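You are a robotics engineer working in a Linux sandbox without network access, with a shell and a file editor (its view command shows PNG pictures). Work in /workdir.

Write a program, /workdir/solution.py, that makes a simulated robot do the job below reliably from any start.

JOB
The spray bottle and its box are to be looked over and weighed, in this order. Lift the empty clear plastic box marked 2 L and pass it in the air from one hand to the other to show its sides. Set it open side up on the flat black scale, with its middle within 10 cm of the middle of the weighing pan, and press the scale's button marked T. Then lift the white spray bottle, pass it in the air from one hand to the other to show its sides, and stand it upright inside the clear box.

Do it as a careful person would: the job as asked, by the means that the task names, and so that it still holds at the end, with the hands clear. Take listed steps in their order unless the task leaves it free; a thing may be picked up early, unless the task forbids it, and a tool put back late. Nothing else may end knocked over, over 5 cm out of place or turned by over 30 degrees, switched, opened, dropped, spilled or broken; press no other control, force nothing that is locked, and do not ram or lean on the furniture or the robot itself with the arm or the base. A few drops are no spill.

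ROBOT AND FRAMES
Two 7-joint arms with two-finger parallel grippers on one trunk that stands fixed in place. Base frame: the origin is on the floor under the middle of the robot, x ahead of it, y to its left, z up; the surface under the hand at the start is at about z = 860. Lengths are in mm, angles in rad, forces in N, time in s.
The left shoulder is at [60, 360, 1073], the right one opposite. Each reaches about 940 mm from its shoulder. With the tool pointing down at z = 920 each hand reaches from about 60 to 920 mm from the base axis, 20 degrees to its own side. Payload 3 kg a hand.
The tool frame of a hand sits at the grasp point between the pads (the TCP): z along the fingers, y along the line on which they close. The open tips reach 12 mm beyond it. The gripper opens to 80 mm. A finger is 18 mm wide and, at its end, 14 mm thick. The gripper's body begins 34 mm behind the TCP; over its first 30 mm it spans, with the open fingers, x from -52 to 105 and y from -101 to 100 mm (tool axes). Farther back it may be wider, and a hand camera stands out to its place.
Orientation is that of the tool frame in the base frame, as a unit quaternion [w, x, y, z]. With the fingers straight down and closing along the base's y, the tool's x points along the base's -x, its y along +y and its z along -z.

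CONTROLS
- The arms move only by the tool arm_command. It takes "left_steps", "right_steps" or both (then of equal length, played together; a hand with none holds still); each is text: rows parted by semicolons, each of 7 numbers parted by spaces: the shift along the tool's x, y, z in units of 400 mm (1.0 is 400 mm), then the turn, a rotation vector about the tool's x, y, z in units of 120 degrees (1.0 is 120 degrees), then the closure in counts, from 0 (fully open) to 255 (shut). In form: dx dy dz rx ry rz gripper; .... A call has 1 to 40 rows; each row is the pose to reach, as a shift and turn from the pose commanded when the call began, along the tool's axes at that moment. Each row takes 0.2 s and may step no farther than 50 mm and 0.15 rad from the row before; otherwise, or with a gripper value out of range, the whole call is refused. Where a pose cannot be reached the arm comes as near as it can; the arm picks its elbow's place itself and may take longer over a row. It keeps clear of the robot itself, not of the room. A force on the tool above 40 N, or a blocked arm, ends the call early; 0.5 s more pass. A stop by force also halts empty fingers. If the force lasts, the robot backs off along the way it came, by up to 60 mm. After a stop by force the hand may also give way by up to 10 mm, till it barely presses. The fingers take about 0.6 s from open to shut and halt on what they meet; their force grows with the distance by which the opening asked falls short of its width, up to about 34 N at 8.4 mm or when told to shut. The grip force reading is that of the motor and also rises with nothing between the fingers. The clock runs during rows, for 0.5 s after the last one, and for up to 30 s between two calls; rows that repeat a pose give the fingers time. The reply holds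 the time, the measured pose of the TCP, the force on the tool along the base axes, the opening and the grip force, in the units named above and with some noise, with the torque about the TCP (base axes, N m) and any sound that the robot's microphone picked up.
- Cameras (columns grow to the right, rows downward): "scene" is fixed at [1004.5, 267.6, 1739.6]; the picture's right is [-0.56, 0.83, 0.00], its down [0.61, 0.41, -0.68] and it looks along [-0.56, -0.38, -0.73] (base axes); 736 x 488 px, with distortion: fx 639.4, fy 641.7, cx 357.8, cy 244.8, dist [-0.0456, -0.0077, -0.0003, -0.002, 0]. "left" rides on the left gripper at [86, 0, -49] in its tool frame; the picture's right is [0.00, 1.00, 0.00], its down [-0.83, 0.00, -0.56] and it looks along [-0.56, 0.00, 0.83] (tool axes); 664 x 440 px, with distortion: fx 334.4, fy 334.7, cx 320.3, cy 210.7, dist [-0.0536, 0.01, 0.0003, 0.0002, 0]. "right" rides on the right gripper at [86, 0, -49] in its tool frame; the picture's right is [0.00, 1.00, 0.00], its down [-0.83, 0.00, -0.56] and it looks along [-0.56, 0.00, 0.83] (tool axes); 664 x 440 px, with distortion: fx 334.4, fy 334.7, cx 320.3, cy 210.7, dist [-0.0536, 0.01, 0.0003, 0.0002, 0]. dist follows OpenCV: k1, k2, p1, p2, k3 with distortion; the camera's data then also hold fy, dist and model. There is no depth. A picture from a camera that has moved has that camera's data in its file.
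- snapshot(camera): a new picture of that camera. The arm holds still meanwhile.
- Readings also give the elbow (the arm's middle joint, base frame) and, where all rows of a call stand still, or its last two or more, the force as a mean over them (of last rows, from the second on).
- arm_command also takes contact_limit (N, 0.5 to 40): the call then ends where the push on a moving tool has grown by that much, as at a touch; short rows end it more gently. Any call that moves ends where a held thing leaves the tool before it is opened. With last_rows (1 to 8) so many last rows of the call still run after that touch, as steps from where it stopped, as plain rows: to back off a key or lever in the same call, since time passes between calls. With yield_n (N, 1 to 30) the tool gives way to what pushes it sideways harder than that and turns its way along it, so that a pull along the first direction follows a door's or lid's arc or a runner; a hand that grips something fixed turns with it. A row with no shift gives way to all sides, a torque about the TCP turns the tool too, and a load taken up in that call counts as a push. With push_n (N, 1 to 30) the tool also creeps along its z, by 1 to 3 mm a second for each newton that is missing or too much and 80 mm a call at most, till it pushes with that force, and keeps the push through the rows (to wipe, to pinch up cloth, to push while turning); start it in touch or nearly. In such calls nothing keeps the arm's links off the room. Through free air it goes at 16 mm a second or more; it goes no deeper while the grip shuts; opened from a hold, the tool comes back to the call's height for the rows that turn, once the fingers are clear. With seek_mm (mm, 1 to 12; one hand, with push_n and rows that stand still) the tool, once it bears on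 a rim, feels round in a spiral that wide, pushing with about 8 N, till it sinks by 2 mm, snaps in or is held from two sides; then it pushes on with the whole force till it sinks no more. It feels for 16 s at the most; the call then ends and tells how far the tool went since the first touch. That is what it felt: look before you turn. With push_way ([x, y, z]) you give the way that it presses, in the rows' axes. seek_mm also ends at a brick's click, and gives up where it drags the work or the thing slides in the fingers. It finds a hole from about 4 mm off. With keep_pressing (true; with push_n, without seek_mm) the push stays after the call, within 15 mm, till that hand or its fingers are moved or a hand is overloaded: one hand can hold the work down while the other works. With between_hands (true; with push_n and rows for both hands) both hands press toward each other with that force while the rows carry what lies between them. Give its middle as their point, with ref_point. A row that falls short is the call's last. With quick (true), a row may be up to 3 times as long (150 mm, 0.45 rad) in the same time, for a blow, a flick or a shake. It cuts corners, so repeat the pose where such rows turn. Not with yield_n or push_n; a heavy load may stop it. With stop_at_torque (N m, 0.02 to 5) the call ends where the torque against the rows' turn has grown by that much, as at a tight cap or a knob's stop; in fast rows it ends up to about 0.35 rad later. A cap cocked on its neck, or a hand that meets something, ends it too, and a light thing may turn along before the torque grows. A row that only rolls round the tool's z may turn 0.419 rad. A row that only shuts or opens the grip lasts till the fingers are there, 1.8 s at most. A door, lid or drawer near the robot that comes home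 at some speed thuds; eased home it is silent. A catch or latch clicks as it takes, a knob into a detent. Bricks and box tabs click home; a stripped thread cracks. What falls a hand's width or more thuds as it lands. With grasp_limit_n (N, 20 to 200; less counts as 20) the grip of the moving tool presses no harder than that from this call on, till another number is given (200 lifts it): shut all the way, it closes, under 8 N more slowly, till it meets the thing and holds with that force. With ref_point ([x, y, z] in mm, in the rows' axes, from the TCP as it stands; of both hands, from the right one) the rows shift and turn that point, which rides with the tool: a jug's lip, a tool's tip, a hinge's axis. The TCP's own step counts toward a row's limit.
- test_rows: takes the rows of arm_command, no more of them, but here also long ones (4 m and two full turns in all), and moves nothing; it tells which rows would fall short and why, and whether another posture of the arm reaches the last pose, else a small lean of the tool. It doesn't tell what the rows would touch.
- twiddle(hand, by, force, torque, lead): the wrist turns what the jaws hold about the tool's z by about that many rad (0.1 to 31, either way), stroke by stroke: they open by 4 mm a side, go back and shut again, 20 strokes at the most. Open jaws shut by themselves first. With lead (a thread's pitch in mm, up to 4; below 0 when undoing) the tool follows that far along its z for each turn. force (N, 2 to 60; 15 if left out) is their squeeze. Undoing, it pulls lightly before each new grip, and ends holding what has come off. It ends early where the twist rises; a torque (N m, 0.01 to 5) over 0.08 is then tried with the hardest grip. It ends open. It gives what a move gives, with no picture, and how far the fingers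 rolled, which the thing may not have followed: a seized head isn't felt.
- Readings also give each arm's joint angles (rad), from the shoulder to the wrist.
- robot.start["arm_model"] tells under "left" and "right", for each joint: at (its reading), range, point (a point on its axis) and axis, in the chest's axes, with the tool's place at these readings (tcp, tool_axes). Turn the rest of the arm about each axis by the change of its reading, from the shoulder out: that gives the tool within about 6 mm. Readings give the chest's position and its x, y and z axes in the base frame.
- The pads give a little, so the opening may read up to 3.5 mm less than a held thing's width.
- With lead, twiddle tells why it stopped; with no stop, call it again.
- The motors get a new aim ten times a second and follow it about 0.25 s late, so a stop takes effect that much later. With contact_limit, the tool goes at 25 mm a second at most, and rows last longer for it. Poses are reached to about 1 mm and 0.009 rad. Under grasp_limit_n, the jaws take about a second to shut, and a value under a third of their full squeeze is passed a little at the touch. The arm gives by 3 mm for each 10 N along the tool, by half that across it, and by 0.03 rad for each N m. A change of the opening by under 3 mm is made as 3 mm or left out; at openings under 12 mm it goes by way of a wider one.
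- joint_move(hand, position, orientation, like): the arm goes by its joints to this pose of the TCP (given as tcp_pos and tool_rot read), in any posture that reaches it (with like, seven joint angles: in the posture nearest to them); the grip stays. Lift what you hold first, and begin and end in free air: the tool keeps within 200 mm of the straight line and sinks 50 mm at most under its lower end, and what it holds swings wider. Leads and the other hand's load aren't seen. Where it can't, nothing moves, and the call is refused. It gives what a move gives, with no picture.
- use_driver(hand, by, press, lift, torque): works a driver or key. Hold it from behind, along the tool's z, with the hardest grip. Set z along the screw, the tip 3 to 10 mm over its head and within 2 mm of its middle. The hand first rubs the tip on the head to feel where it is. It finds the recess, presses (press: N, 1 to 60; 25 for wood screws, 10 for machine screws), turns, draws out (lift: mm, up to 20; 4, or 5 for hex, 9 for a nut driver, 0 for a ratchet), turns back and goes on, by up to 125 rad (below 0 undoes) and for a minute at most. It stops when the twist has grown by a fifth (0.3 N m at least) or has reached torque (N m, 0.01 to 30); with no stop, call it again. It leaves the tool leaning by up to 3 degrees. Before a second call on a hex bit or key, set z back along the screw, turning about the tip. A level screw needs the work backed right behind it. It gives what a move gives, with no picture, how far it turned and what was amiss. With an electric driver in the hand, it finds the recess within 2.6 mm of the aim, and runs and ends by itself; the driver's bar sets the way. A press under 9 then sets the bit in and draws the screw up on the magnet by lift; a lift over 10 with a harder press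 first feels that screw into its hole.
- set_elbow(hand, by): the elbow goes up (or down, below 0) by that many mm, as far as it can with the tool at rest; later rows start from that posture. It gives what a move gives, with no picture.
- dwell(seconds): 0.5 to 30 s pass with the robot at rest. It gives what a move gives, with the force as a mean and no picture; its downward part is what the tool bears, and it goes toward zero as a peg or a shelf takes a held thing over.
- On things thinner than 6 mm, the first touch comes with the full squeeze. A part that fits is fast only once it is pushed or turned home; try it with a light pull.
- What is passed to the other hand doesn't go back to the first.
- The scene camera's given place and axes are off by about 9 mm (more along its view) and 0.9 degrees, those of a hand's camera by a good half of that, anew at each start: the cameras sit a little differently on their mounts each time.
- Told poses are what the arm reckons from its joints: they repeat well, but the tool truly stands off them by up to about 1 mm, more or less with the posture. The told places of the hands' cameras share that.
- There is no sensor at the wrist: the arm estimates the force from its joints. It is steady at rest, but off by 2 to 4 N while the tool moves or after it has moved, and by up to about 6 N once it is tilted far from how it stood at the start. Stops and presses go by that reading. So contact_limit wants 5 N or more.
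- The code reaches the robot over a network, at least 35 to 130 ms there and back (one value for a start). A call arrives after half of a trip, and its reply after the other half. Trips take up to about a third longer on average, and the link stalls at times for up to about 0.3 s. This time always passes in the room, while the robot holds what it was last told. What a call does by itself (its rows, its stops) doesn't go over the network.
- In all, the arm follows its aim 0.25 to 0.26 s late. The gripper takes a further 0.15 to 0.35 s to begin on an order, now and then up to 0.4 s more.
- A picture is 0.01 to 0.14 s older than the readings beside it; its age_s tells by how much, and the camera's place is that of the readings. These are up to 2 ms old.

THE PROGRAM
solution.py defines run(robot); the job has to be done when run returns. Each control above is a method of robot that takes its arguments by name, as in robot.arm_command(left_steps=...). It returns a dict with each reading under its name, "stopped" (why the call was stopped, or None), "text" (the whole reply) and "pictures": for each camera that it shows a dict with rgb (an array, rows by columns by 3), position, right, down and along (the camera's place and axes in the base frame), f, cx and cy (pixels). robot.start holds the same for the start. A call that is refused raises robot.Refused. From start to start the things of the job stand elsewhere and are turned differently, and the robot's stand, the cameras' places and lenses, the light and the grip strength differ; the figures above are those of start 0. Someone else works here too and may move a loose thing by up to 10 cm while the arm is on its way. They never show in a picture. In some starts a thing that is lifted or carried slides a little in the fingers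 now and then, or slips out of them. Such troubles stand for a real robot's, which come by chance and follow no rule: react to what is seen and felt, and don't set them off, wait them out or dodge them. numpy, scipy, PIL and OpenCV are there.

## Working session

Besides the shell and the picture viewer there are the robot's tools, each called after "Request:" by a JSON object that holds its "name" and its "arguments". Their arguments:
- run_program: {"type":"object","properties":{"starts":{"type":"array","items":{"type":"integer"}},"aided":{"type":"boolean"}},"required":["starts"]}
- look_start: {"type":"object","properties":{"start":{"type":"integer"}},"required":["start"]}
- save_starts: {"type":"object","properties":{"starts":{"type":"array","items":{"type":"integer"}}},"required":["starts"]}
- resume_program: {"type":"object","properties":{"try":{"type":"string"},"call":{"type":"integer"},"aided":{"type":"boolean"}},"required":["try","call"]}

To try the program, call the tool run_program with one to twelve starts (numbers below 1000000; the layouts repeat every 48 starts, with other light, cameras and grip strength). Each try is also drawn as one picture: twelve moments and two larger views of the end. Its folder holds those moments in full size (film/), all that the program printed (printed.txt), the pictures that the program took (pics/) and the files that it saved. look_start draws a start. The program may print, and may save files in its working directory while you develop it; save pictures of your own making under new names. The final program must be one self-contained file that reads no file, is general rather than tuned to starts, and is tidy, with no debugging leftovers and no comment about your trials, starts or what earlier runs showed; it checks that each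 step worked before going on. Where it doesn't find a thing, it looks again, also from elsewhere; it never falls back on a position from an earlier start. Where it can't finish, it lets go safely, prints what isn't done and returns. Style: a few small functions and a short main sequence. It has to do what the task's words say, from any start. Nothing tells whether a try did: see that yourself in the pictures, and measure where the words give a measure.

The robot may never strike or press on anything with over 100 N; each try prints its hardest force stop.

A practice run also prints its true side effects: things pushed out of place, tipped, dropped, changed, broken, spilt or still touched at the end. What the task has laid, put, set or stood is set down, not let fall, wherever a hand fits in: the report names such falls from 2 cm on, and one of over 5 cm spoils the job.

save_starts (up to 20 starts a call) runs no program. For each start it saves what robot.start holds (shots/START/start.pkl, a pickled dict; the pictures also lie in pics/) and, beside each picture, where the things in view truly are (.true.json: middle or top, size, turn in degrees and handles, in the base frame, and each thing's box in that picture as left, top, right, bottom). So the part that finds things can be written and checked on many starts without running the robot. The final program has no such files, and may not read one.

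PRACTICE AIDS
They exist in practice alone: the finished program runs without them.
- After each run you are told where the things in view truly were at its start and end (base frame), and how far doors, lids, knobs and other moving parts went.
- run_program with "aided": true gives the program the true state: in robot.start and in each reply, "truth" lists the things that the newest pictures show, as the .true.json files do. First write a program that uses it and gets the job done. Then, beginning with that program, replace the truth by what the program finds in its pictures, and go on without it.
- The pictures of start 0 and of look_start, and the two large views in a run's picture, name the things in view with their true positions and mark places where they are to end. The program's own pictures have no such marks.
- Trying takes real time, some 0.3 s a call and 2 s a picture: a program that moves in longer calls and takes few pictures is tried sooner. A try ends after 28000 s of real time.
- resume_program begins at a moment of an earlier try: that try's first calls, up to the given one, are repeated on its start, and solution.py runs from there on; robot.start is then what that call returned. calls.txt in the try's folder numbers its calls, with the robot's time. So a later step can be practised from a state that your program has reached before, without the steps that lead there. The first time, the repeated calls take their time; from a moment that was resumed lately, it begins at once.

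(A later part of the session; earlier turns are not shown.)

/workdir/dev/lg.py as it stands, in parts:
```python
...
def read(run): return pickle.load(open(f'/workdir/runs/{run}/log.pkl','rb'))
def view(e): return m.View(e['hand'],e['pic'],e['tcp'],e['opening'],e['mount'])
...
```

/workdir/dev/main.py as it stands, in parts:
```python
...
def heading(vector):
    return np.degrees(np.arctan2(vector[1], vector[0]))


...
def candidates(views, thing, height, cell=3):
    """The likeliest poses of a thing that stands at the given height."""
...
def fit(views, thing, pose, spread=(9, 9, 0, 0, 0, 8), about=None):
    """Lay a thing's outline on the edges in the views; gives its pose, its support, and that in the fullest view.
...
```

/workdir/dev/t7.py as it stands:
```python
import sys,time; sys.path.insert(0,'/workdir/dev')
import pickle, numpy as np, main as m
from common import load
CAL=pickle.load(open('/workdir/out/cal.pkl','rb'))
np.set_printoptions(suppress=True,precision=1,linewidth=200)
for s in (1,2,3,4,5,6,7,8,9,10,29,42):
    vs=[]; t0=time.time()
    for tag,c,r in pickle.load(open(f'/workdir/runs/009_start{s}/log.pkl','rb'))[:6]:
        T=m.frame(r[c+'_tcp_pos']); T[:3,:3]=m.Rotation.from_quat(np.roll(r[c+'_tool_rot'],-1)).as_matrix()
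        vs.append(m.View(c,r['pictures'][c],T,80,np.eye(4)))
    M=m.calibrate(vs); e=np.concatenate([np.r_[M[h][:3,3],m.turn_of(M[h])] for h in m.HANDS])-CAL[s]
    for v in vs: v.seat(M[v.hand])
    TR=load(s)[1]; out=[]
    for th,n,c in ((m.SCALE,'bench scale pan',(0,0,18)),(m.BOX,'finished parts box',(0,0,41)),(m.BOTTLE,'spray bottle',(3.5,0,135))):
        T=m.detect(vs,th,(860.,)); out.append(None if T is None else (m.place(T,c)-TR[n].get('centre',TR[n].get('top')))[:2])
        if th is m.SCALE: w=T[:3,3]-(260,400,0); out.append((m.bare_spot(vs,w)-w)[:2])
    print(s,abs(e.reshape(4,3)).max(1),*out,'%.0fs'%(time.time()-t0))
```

```bash
cd /workdir && time python3 dev/t7.py; cat runs/011_start100/printed.txt | cut -c1-200 | head -150
```

```text
1 [0.4 0.  0.5 0.1] [-1.1  1.5] [0. 0.] [-0.2 -0.8] [0.5 0.1] 7s
2 [1.3 0.1 0.4 0. ] [0.5 2.2] [0. 0.] [-0.5  0.9] [0.5 0.2] 7s
3 [0.5 0.  0.6 0.1] [1.9 1.5] [0. 0.] [-0.4 -0.4] [-0.5  0.6] 7s
4 [0.5 0.1 1.  0.1] [2.1 2.9] [0. 0.] [-0.1  0.5] [1.8 1.1] 6s
5 [0.5 0.1 0.9 0.1] [3.  2.2] [0. 0.] [0.7 0.1] [1.4 0.9] 7s
6 [0.6 0.  1.  0.1] [-0.6  1.8] [0. 0.] [-0.6  1.5] [-0.6  2. ] 7s
7 [1.2 0.1 1.2 0.1] [1.7 0.2] [0. 0.] [ 0.3 -1.7] [ 0.5 -2. ] 7s
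8 [0.7 0.1 0.6 0.1] [1.7 0.9] [0. 0.] [-0.3 -0.6] [-0.3 -0.5] 7s
9 [1.2 0.1 0.7 0.1] [1.6 0.7] [0. 0.] [-1.2 -0.3] [-0.  -1.3] 7s
10 [1.4 0.1 0.7 0.1] [ 1.1 -1.3] [0. 0.] [-0.9 -1.7] [-1.2 -2.6] 7s
29 [0.7 0.1 0.4 0. ] [1.6 0.3] [0. 0.] [-0.3 -0.4] [-1.1 -0.3] 7s
42 [0.2 0.  0.9 0. ] [1.2 0.9] [0. 0.] [-1.1 -0.5] [-0.5 -0.6] 7s
STEP survey
  r 2.1 [ 404 -318 1270] e0/0.0 Fz 0.6 op 80.0 q 0.0 -0.6 0.1 2.2 0.0 1.6 0.1  
  l 5.2 [ 480  331 1260] e1/0.1 Fz 0.2 op 80.0 q 0.3 -0.3 -0.1 1.9 -0.2 1.7 -0.7  
  r 5.2 [ 480 -329 1259] e1/0.1 Fz 0.0 op 80.0 q 0.2 -0.3 -0.0 1.9 -0.1 1.7 -0.7  
  l 8.2 [ 470  230 1310] e0/0.4 Fz 1.7 op 80.0 q 0.2 -0.1 0.0 1.6 0.1 2.0 0.3  
  r 8.2 [ 470 -230 1310] e0/0.1 Fz 0.6 op 80.0 q 0.1 -0.1 0.1 1.6 0.1 2.0 0.3  
  l 11.4 [ 521  210 1230] e1/0.3 Fz 1.7 op 80.0 q 0.2 -0.2 0.1 1.8 0.2 1.6 1.0  
  r 11.4 [ 521 -210 1230] e1/0.2 Fz -0.4 op 80.0 q 0.1 -0.2 0.1 1.8 0.2 1.6 1.0  
  l 14.9 [ 560  480 1330] e1/0.3 Fz 1.5 op 80.0 q -0.0 0.1 -0.2 1.2 -0.1 2.0 -0.6  
  r 14.9 [ 559 -480 1330] e1/0.2 Fz 0.7 op 80.0 q -0.1 0.1 -0.1 1.2 -0.1 2.0 -0.6  
CAL [[6.8, 0.0, -9.0, 0.2, -0.4, -0.1], [3.3, 1.5, 4.5, -0.0, -0.4, 0.4]]
DETECT v7 scale (835 -149 860 y-0 t0.0) ['0.71/446', '0.64/413', '0.24/474', '0.30/439'] true [833.0, -150.0, 878.0]
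DETECT v7 box (538 1 860 y81 t0.0) ['0.58/532', '0.26/532', '0.26/536', '0.23/521'] true [538.0, 1.0, 901.0] y-99.0 t0
DETECT v7 bottle (538 -222 860 y-124 t0.0) ['0.70/476', '0.71/476', '0.71/482', '0.71/475'] true [535.0, -225.0, 995.0] y56.0 t0
STEP clear_way
  r 26.5 [ 537 -222 1269] e1/0.3 Fz -1.1 op 80.0 q 0.1 -0.2 0.1 1.8 0.0 1.6 -0.7  
FIT v8 bottle (538 -222 860 y-124 t0.0) -> (536 -221 860 y-124 t0.0) q0.79 n119 true [535.0, -225.0, 995.0] y56.0 t0 ERR [-1.4  1.4 -0. ]
  r 28.5 [ 538 -222 1224] e0/0.3 Fz -0.7 op 80.0 q 0.1 -0.2 0.1 1.9 0.0 1.4 -0.7  
FIT v9 bottle (536 -221 860 y-124 t0.0) -> (536 -220 860 y-124 t0.0) q0.74 n133 true [535.0, -225.0, 995.0] y56.0 t0 ERR [-0.9  1.7  0. ]
  r 33.8 [ 536 -220 1114] e0/0.2 Fz -1.0 op 80.0 q 0.1 -0.2 0.1 2.2 0.0 1.2 -0.7 14 
  r 35.8 [ 536 -220 1114] e0/0.2 Fz -1.0 op 24.0 q 0.1 -0.2 0.1 2.2 0.0 1.2 -0.7  
  r 38.0 [ 537 -221 1154] e1/0.1 Fz -8.6 op 24.0 q 0.1 -0.2 0.1 2.1 0.0 1.3 -0.7  
  r 41.8 [ 575 -549 1154] e0/0.3 Fz -8.9 op 24.0 q -0.1 -0.0 -0.3 1.9 -0.0 1.3 -1.6  
  r 43.4 [ 575 -549 1139] e0/0.3 Fz -8.4 op 24.0 q -0.1 -0.0 -0.3 1.9 -0.0 1.2 -1.6  
  r 45.9 [ 575 -549 1114] e12/0.3 Fz -5.6 op 24.0 q -0.1 -0.0 -0.3 2.0 -0.0 1.2 -1.6 6 stopped in row 9 (right hand): TOUCH
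  r 48.1 [ 575 -549 1113] e0/0.1 Fz 0.0 op 79.8 q -0.1 -0.0 -0.3 2.0 -0.0 1.2 -1.6  
  r 50.5 [ 575 -549 1234] e1/0.0 Fz -0.6 op 79.8 q -0.1 -0.0 -0.2 1.7 -0.0 1.5 -1.6  
FIT v10 bottle (575 -549 860 y-110 t0.0) -> (573 -550 860 y-110 t0.0) q0.78 n132 true [574.0, -555.0, 995.0] y70.0 t0 ERR [-2.4  1.7  0. ]
  r 54.1 [ 439 -371 1300] e1/0.3 Fz -0.9 op 79.8 q -0.1 -0.5 0.1 2.0 0.0 1.7 -0.1  
STEP pass_box
  l 57.4 [ 560  139 1270] e1/0.2 Fz 1.0 op 80.0 q 0.2 -0.1 0.1 1.6 0.2 1.5 0.2  
FIT v11 box (538 1 860 y81 t0.0) -> (539 4 860 y81 t0.0) q0.67 n93 true [538.0, 1.0, 901.0] y-99.0 t0 ERR [0.7 2.8 0. ]
  l 60.3 [ 560  140 1027] e1/0.2 Fz 1.5 op 80.0 q 0.3 0.0 0.1 2.2 0.3 0.9 0.0  
FIT v12 box (539 4 860 y81 t0.0) -> (538 5 860 y81 t0.0) q0.54 n144 true [538.0, 1.0, 901.0] y-99.0 t0 ERR [0.3 3.7 0. ]
  l 65.6 [556 121 919] e1/0.3 Fz 1.9 op 80.0 q 0.3 0.2 0.1 2.2 0.3 0.7 0.0 14 
  l 67.6 [556 121 920] e1/0.4 Fz 2.4 op 17.3 q 0.3 0.2 0.1 2.2 0.3 0.7 0.0  
  l 69.8 [557 121 959] e1/0.2 Fz -0.4 op 17.3 q 0.3 0.1 0.1 2.2 0.3 0.8 0.1  
  l 71.9 [ 556  122 1019] e1/0.3 Fz -1.1 op 17.3 q 0.3 0.0 0.1 2.2 0.3 0.9 0.1  
  l 73.7 [ 545  148 1020] e1/0.5 Fz 0.1 op 17.3 q 0.2 -0.0 0.1 2.3 0.3 0.9 0.2  
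  r 77.7 [ 544  -27 1224] e2/0.3 Fz -0.7 op 79.8 q 0.3 0.1 0.4 1.5 -0.1 1.6 -0.9  
FIT v13 box (545 31 960 y90 t0.5) -> (544 29 963 y90 t0.6) q0.63 n153 true [547.0, 30.0, 1002.0] y-90.0 t1 ERR [-2.6 -1.1  2.2]
FIT v13 box (545 31 960 y90 t0.5) -> (544 29 963 y90 t0.5) q0.63 n153 true [547.0, 30.0, 1002.0] y-90.0 t1 ERR [-2.5 -1.   2.1]
  r 80.1 [ 455   -5 1112] e3/0.3 Fz -0.7 op 79.8 q 0.3 -0.2 0.4 2.2 -0.1 1.0 -0.8  
  r 84.5 [ 472   -6 1023] e2/0.3 Fz 0.0 op 79.8 q 0.3 -0.0 0.4 2.3 -0.2 0.8 -0.7 14 
  r 86.7 [ 473   -6 1023] e2/0.6 Fz 0.4 op 5.2 q 0.3 -0.0 0.4 2.3 -0.2 0.7 -0.7  
  l 88.7 [ 545  147 1020] e0/0.5 Fz 1.1 op 80.0 q 0.2 -0.0 0.1 2.3 0.3 0.9 0.2  
  l 91.1 [ 546  171 1137] e1/0.5 Fz -0.4 op 80.0 q 0.2 -0.2 0.1 2.1 0.2 1.2 0.2  
STEP set_box
  l 93.3 [ 546  170 1269] e1/0.3 Fz 2.2 op 80.0 q 0.2 -0.1 0.1 1.8 0.2 1.5 0.3  
  l 96.3 [ 666   79 1247] e1/0.2 Fz 1.8 op 80.0 q 0.3 0.2 0.2 1.4 0.1 1.3 -0.5  
FIT v14 scale (835 -149 860 y-0 t0.0) -> (835 -144 860 y1 t0.0) q0.77 n89 true [833.0, -150.0, 878.0] ERR [2.3 5.5 0. ]
  r 101.4 [ 802 -184  987] e2/0.3 Fz -1.3 op 4.3 q -0.0 0.7 0.3 1.4 -0.1 0.9 -1.9  
FIT v15 box (838 -115 929 y126 t0.3) -> (834 -115 919 y126 t6.4) q0.49 n81 true [837.0, -114.0, 960.0] y-54.0 t4 ERR [-2.5  3.9 -0.8]
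FIT v15 box (838 -115 929 y126 t0.3) -> (833 -114 919 y126 t6.5) q0.49 n81 true [837.0, -114.0, 960.0] y-54.0 t4 ERR [-3.   4.5 -0.3]
  r 103.2 [ 806 -192  989] e3/0.2 Fz -1.6 op 4.3 q -0.1 0.7 0.4 1.4 -0.1 0.8 -2.0  
FIT v16 box (839 -115 930 y126 t0.2) -> (839 -115 927 y127 t0.1) q0.43 n76 true [841.0, -120.0, 970.0] y-54.0 t3 ERR [-2.   5.3 -1.8]
FIT v16 box (839 -115 930 y126 t0.2) -> (839 -114 927 y127 t0.2) q0.43 n76 true [841.0, -120.0, 970.0] y-54.0 t3 ERR [-2.   5.6 -1.8]
  r 106.6 [ 806 -192  942] e14/0.5 Fz -0.6 op 4.2 q -0.1 0.7 0.4 1.5 -0.1 0.8 -2.0 6 stopped in row 13 (right hand): TOUCH
  r 109.7 [ 806 -192  942] e0/0.7 Fz -1.6 op 60.0 q -0.1 0.7 0.4 1.5 -0.1 0.8 -2.0  
  r 112.1 [ 784 -217 1058] e2/0.7 Fz -0.9 op 60.0 q -0.2 0.5 0.4 1.5 -0.0 0.9 -2.0  
  r 114.7 [ 784 -219 1269] e4/0.7 Fz -0.6 op 60.0 q -0.1 0.6 0.4 0.8 -0.1 1.5 -1.9  
FIT v17 box (840 -116 878 y126 t0.0) -> (834 -110 878 y126 t0.0) q0.59 n76 true [841.0, -121.0, 919.0] y-54.0 t0 ERR [-7.  11.1  0. ]
  l 118.3 [ 440  370 1298] e2/0.3 Fz 0.9 op 80.0 q 0.0 -0.5 -0.0 2.0 -0.0 1.7 -0.0  
STEP press_tare
  r 122.3 [ 714 -215 1006] e1/1.0 Fz -1.1 op 0.0 q 0.0 0.3 0.2 1.9 0.1 0.7 -0.5  
FIT v18 scale (835 -144 860 y1 t0.0) -> (832 -149 860 y-0 t0.0) q0.43 n170 true [833.0, -150.0, 878.0] ERR [-1.4  1.4  0. ]
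  r 127.1 [ 732 -200  909] e1/0.9 Fz -0.7 op 0.0 q 0.0 0.5 0.2 1.8 0.0 0.6 -0.4 14 
  r 129.7 [ 732 -200  893] e9/0.8 Fz 1.6 op 0.0 q 0.1 0.6 0.2 1.8 0.0 0.5 -0.4 8 stopped in row 10 (right hand): TOUCH
  HEARD : click
stopped in row 10 (right hand): the force on the tool changed by as much
  r 131.7 [ 710 -216 1006] e1/0.4 Fz -1.5 op 0.0 q 0.0 0.3 0.2 1.9 0.0 0.7 -0.4  
FIT v19 scale (832 -149 860 y-0 t0.0) -> (832 -149 860 y-0 t0.0) q0.45 n162 true [833.0, -150.0, 878.0] ERR [-1.4  1.4  0. ]
  r 134.8 [ 709 -214 1270] e1/0.4 Fz -0.4 op 0.0 q 0.0 0.2 0.2 1.3 0.0 1.4 -0.4  
  r 137.8 [ 440 -368 1299] e2/0.3 Fz -0.5 op 80.0 q -0.1 -0.5 0.1 2.0 0.0 1.7 -0.1  
STEP pass_bottle
  r 142.2 [ 530 -664 1271] e2/0.1 Fz -1.3 op 80.0 q 1.3 -0.6 -1.9 1.5 0.7 1.7 -1.7  
  l 146.4 [ 501 -151 1305] e1/0.3 Fz 2.6 op 80.0 q 0.5 0.2 0.4 1.3 0.1 1.3 -0.6  
FIT v20 bottle (573 -550 860 y-110 t0.0) -> (576 -554 860 y-111 t0.0) q0.73 n74 true [574.0, -555.0, 995.0] y70.0 t0 ERR [ 1.  -2.8  0. ]
  r 149.4 [ 531 -665  998] e1/0.2 Fz -1.2 op 80.0 q 1.4 -0.8 -2.1 1.8 0.5 1.4 -2.1  
FIT v21 bottle (576 -554 860 y-111 t0.0) -> (577 -555 860 y-108 t0.0) q0.71 n74 true [574.0, -555.0, 995.0] y70.0 t0 ERR [ 1.8 -3.5  0. ]
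  r 154.5 [ 571 -574  960] e1/0.4 Fz -1.7 op 80.0 q 1.5 -0.8 -2.1 2.0 0.5 1.2 -2.1 14 
  r 156.3 [ 571 -574  960] e0/0.4 Fz -1.0 op 55.0 q 1.5 -0.8 -2.1 2.0 0.5 1.2 -2.1  
  r 158.6 [ 571 -573 1000] e1/0.4 Fz -9.2 op 55.0 q 1.4 -0.7 -2.0 2.0 0.5 1.2 -2.1  
  l 162.8 [ 440  370 1298] e2/0.3 Fz 2.2 op 80.0 q 0.0 -0.5 -0.0 2.0 -0.0 1.7 -0.0  
  r 165.0 [ 572 -573 1060] e1/0.1 Fz -9.0 op 55.0 q 1.4 -0.7 -1.9 1.9 0.6 1.3 -2.0  
  r 169.8 [ 541 -100 1058] e2/0.4 Fz -7.9 op 55.0 q 1.9 -0.5 -1.5 2.3 1.1 0.8 -2.2  
  l 174.8 [ 644   72 1266] e2/0.3 Fz 1.6 op 80.0 q 0.3 0.5 -0.0 0.9 0.5 1.9 -1.8  
FIT v22 bottle (541 -80 958 y-90 t0.4) -> (542 -83 957 y-89 t2.8) q0.57 n141 true [542.0, -78.0, 1093.0] y89.0 t3 ERR [-1.  -2.1 -0.6]
FIT v22 bottle (541 -80 958 y-90 t0.4) -> (531 -93 958 y-88 t5.4) q0.56 n131 true [542.0, -78.0, 1093.0] y89.0 t3 ERR [-6.  -6.9 -0.5]
  l 178.1 [ 539   32 1234] e1/0.4 Fz 0.7 op 80.0 q 0.3 -0.2 0.0 2.1 1.4 1.1 -1.9  
  l 182.4 [ 540  -55 1207] e2/0.1 Fz 3.2 op 80.0 q 0.4 -0.0 0.1 2.1 1.5 1.0 -1.9 14 
  l 184.6 [ 540  -55 1207] e2/0.2 Fz 3.1 op 24.1 q 0.4 -0.0 0.1 2.1 1.5 1.0 -1.9  
  r 186.4 [ 542 -100 1059] e1/0.1 Fz 0.2 op 79.9 q 1.9 -0.5 -1.5 2.3 1.1 0.8 -2.2  
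  r 188.9 [ 542 -202 1106] e2/0.5 Fz 0.1 op 79.9 q 1.4 -0.5 -1.3 2.3 0.9 1.0 -2.0  
  r 191.3 [ 542 -203 1269] e1/0.3 Fz -0.2 op 79.9 q 1.2 -0.6 -1.0 2.1 0.8 1.1 -1.7  
  r 195.9 [ 440 -369 1300] e1/0.5 Fz 0.9 op 79.9 q 0.1 -0.5 -0.1 2.0 -0.0 1.7 0.0  
STEP stand_bottle
  l 197.7 [ 541  -64 1251] e1/0.6 Fz -8.6 op 24.0 q 0.4 -0.0 0.1 2.0 1.4 1.0 -1.8  
  r 200.5 [ 696 -268 1290] e2/0.3 Fz -1.1 op 79.9 q 0.2 0.2 -0.1 1.3 0.2 1.5 -0.8  
FIT v23 box (834 -110 878 y126 t0.0) -> (835 -125 878 y126 t0.0) q0.64 n88 true [841.0, -121.0, 919.0] y-54.0 t0 ERR [-6.  -4.2  0. ]
DETECT v23 box None ['0.64/88', '0.65/88', '0.29/98', '0.29/81', '0.21/63', '0.26/92', '0.43/86', '0.15/61', '0.19/81'] true [841.0, -121.0, 919.0] y-54.0 t0
  r 204.3 [ 480 -329 1260] e1/0.6 Fz -1.4 op 79.9 q 0.2 -0.3 -0.0 1.9 -0.2 1.7 -0.7  
  r 207.3 [ 470 -228 1308] e2/0.3 Fz -0.7 op 79.9 q 0.2 -0.1 0.1 1.6 0.1 2.0 0.3  
  r 210.2 [ 520 -209 1230] e1/0.5 Fz -0.5 op 79.9 q 0.1 -0.2 0.1 1.8 0.2 1.6 1.0  
DETECT v26 box (858 -433 860 y91 t0.0) ['0.37/179', '0.38/145', '0.48/141', '0.41/116', '0.51/140', '0.28/129', '0.46/116', '0.25/189'] true [841.0, -121.0, 919.0] y-54.0 t0
Trouble while trying to stand the bottle in the box: the box is not at its place on the scale
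  r 214.7 [ 439 -369 1300] e1/0.4 Fz -0.8 op 79.9 q 0.1 -0.5 -0.1 2.0 -0.1 1.7 0.0  
STEP set_box
  r 218.7 [ 766 -468 1270] e2/0.4 Fz -1.4 op 79.9 q -0.0 0.5 -0.3 1.0 0.2 1.5 -1.8  
FIT v27 box (858 -433 860 y91 t0.0) -> (883 -418 860 y89 t0.0) q0.38 n90 true [841.0, -121.0, 919.0] y-54.0 t0 ERR [  41.7 -296.8  -18. ]
  r 221.9 [ 480 -329 1259] e2/0.4 Fz -0.3 op 79.9 q 0.3 -0.3 -0.1 1.9 -0.2 1.7 -0.7  
  r 224.8 [ 470 -229 1310] e1/0.4 Fz 0.3 op 79.9 q 0.3 -0.1 -0.0 1.6 0.1 2.0 0.3  
  r 227.7 [ 520 -210 1229] e1/0.4 Fz -0.3 op 79.9 q 0.2 -0.2 0.0 1.8 0.2 1.6 1.0  
DETECT v30 box (858 -434 860 y91 t0.0) ['0.50/141', '0.44/115', '0.30/130', '0.24/190', '0.38/178', '0.49/141', '0.32/169', '0.44/116'] true [841.0, -121.0, 919.0] y-54.0 t0
  r 234.5 [ 762 -465 1270] e1/0.3 Fz -1.7 op 79.9 q -0.2 0.4 -0.0 1.0 0.0 1.5 -1.7  
  r 235.3 [ 766 -469 1270] e1/0.3 Fz -0.2 op 79.9 q -0.2 0.5 -0.0 0.9 0.0 1.5 -1.7  
FIT v31 box (858 -434 860 y91 t0.0) -> (882 -420 860 y89 t0.0) q0.36 n90 true [841.0, -121.0, 919.0] y-54.0 t0 ERR [  41.3 -298.5  -18. ]
  r 238.4 [ 480 -329 1259] e1/0.2 Fz -0.4 op 79.9 q 0.0 -0.3 0.1 1.9 -0.1 1.7 -0.8  
  r 241.4 [ 470 -229 1310] e1/0.2 Fz 0.4 op 79.9 q -0.0 -0.1 0.2 1.6 0.1 2.0 0.3  
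  r 244.3 [ 520 -209 1229] e1/0.1 Fz 0.8 op 79.9 q -0.1 -0.2 0.3 1.8 0.2 1.6 1.0  
DETECT v34 box (857 -434 860 y90 t0.0) ['0.48/141', '0.27/129', '0.44/115', '0.27/183', '0.39/176', '0.41/136', '0.48/136', '0.43/115'] true [841.0, -121.0, 919.0] y-54.0 t0
  r 250.9 [ 761 -465 1270] e2/0.5 Fz -0.5 op 79.9 q -0.3 0.5 0.2 1.0 -0.1 1.5 -1.7  
  r 251.7 [ 765 -469 1271] e1/0.1 Fz -1.3 op 79.9 q -0.3 0.5 0.3 1.0 -0.1 1.5 -1.7  
FIT v35 box (857 -434 860 y90 t0.0) -> (883 -416 860 y89 t0.0) q0.36 n95 true [841.0, -121.0, 919.0] y-54.0 t0 ERR [  41.7 -295.   -18. ]
  r 254.9 [ 480 -329 1260] e1/0.4 Fz -0.2 op 79.9 q -0.2 -0.3 0.3 1.9 -0.1 1.7 -0.8  
  r 257.9 [ 470 -229 1309] e1/0.3 Fz -1.1 op 79.9 q -0.3 -0.1 0.5 1.6 0.1 2.0 0.2  
  r 260.8 [ 520 -209 1229] e1/0.2 Fz -0.9 op 79.9 q -0.4 -0.2 0.6 1.8 0.3 1.6 0.9  
DETECT v38 box (857 -434 860 y91 t0.0) ['0.50/143', '0.30/128', '0.44/119', '0.30/179', '0.39/177', '0.43/134', '0.49/127', '0.43/114'] true [841.0, -121.0, 919.0] y-54.0 t0
  r 267.6 [ 762 -465 1269] e1/0.2 Fz -1.2 op 79.9 q -0.5 0.5 0.5 1.0 -0.3 1.5 -1.6  
  r 268.6 [ 765 -470 1270] e1/0.2 Fz -1.4 op 79.9 q -0.5 0.5 0.5 0.9 -0.2 1.5 -1.6  
FIT v39 box (857 -434 860 y91 t0.0) -> (883 -419 860 y89 t0.0) q0.37 n90 true [841.0, -121.0, 919.0] y-54.0 t0 ERR [  41.6 -297.9  -18. ]
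  r 271.7 [ 480 -330 1259] e1/0.6 Fz -0.3 op 79.9 q -0.6 -0.4 0.6 1.9 0.0 1.7 -0.9  
  r 274.6 [ 470 -229 1310] e1/0.3 Fz -0.2 op 79.9 q -0.7 -0.2 0.8 1.6 0.2 2.0 0.1  
  r 277.6 [ 520 -209 1229] e1/0.6 Fz 0.6 op 79.9 q -0.8 -0.3 0.9 1.8 0.4 1.6 0.8  
DETECT v42 box (858 -433 860 y91 t0.0) ['0.48/143', '0.31/128', '0.44/115', '0.45/116', '0.37/179', '0.35/147', '0.46/142', '0.44/114'] true [841.0, -121.0, 919.0] y-54.0 t0
Trouble while trying to set the box on the scale: the box keeps being elsewhere than it was seen
  r 282.1 [ 441 -369 1300] e2/0.3 Fz -0.5 op 79.9 q -0.7 -0.6 0.4 2.0 0.2 1.7 -0.3  
STEP set_box
  r 286.3 [ 766 -468 1270] e1/0.2 Fz -1.1 op 79.9 q -0.5 0.5 0.6 0.9 -0.3 1.5 -1.6  
FIT v43 box (858 -433 860 y91 t0.0) -> (882 -421 860 y89 t0.0) q0.37 n87 true [841.0, -121.0, 919.0] y-54.0 t0 ERR [  41.4 -299.6  -18. ]
  r 289.5 [ 480 -329 1260] e1/0.3 Fz -0.1 op 79.9 q -0.6 -0.4 0.6 1.9 0.0 1.7 -0.9  
  r 292.4 [ 470 -229 1309] e1/0.4 Fz -0.2 op 79.9 q -0.7 -0.2 0.8 1.6 0.2 2.0 0.2  
  r 295.4 [ 520 -209 1229] e1/0.3 Fz -0.8 op 79.9 q -0.8 -0.3 0.9 1.8 0.4 1.6 0.8  
DETECT v46 box (842 -429 878 y91 t0.0) ['0.48/143', '0.33/161', '0.32/128', '0.45/117', '0.38/177', '0.51/125', '0.41/127', '0.44/113'] true [841.0, -121.0, 919.0] y-54.0 t0
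  r 302.2 [ 746 -460 1270] e1/0.1 Fz -1.3 op 79.9 q -0.8 0.5 1.0 1.1 -0.5 1.5 -1.5  
  r 303.0 [ 750 -465 1270] e1/0.3 Fz -1.8 op 79.9 q -0.8 0.6 1.0 1.1 -0.5 1.5 -1.5  
FIT v47 box (842 -429 878 y91 t0.0) -> (879 -428 878 y89 t0.0) q0.31 n85 true [841.0, -121.0, 919.0] y-54.0 t0 ERR [  37.7 -307.2   -0. ]
  r 306.2 [ 480 -329 1260] e1/0.4 Fz -0.7 op 79.9 q -1.1 -0.6 0.9 1.9 0.3 1.7 -1.2  
  r 309.1 [ 470 -229 1309] e1/0.2 Fz 0.1 op 79.9 q -1.4 -0.6 1.1 1.5 0.5 2.2 -0.2  
  r 311.9 [ 521 -210 1229] e1/0.5 Fz 0.2 op 79.9 q -1.5 -0.9 1.1 1.8 0.9 2.0 0.4  
real	1m23.433s
user	2m10.564s
sys	0m2.041s
```

```bash
cd /workdir && cat > dev/t10.py <<'E'
import sys; sys.path.insert(0,'/workdir/dev')
import numpy as np, main as m, lg
np.set_printoptions(suppress=True,precision=1,linewidth=200)
L=lg.read('011_start100')
for ns in ([23],[24,25,26],[17],[15]):
    vs=[lg.view(L[n]) for n in ns]
    for h in (860.,878.):
        for p in m.candidates(vs,m.BOX,h):
            T,q,f=m.fit(vs,m.BOX,p); print(ns,h,T[:3,3],'%.0f %.2f %.2f'%(m.heading(T[:,0]),q,f))
E
python3 dev/t10.py; python3 dev/lg.py 011_start100 14 15 17 22 23 26
```

```text
[23] 860.0 [ 838.6 -171.1  860. ] 31 0.29 0.29
[23] 860.0 [ 849.8 -116.4  860. ] 125 0.54 0.54
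[23] 860.0 [654.1 234.2 860. ] 80 0.16 0.16
[23] 860.0 [ 874.3 -110.5  860. ] 65 0.21 0.21
[23] 878.0 [ 839.1 -121.8  878. ] 126 0.68 0.68
[23] 878.0 [ 832.3 -176.4  878. ] 36 0.29 0.29
[23] 878.0 [ 898.1 -128.5  878. ] 37 0.25 0.25
[23] 878.0 [650.9 202.1 878. ] 82 0.21 0.21
[24, 25, 26] 860.0 [ 901.5 -436.5  860. ] 91 0.52 0.16
[24, 25, 26] 860.0 [ 906.  -344.6  860. ] -14 0.15 0.12
[24, 25, 26] 860.0 [ 937.  -393.4  860. ] 180 0.43 0.18
[24, 25, 26] 860.0 [ 894.  -342.6  860. ] 95 0.20 0.12
[24, 25, 26] 878.0 [ 841.3 -120.4  878. ] 125 0.53 0.33
[24, 25, 26] 878.0 [ 888.  -432.3  878. ] 90 0.57 0.14
[24, 25, 26] 878.0 [ 887.6 -432.9  878. ] 91 0.53 0.13
[24, 25, 26] 878.0 [ 922.5 -389.5  878. ] 0 0.45 0.18
[17] 860.0 [ 879.3 -393.5  860. ] 90 0.23 0.23
[17] 860.0 [ 859.8 -210.3  860. ] 53 0.20 0.20
[17] 860.0 [928.6 135.8 860. ] 82 0.13 0.13
[17] 860.0 [ 277. -568.  860.] 116 0.00 0.00
[17] 878.0 [ 841.8 -120.   878. ] 125 0.61 0.61
[17] 878.0 [ 889.6 -364.8  878. ] 72 0.28 0.28
[17] 878.0 [ 840.8 -119.2  878. ] 125 0.61 0.61
[17] 878.0 [ 839.4 -191.8  878. ] 53 0.22 0.22
[15] 860.0 [ 882.8 -136.4  860. ] 124 0.38 0.38
[15] 860.0 [ 884.3 -137.9  860. ] 125 0.37 0.37
[15] 860.0 [ 838.5 -407.5  860. ] 105 0.14 0.14
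[15] 860.0 [928.2 135.2 860. ] 83 0.13 0.13
[15] 878.0 [ 868.3 -126.8  878. ] 127 0.33 0.33
[15] 878.0 [561.8 -86.1 878. ] 1 0.10 0.06
[15] 878.0 [ 897.2 -460.9  878. ] 109 0.10 0.10
[15] 878.0 [ 529.1 -644.4  878. ] 77 0.17 0.15
```

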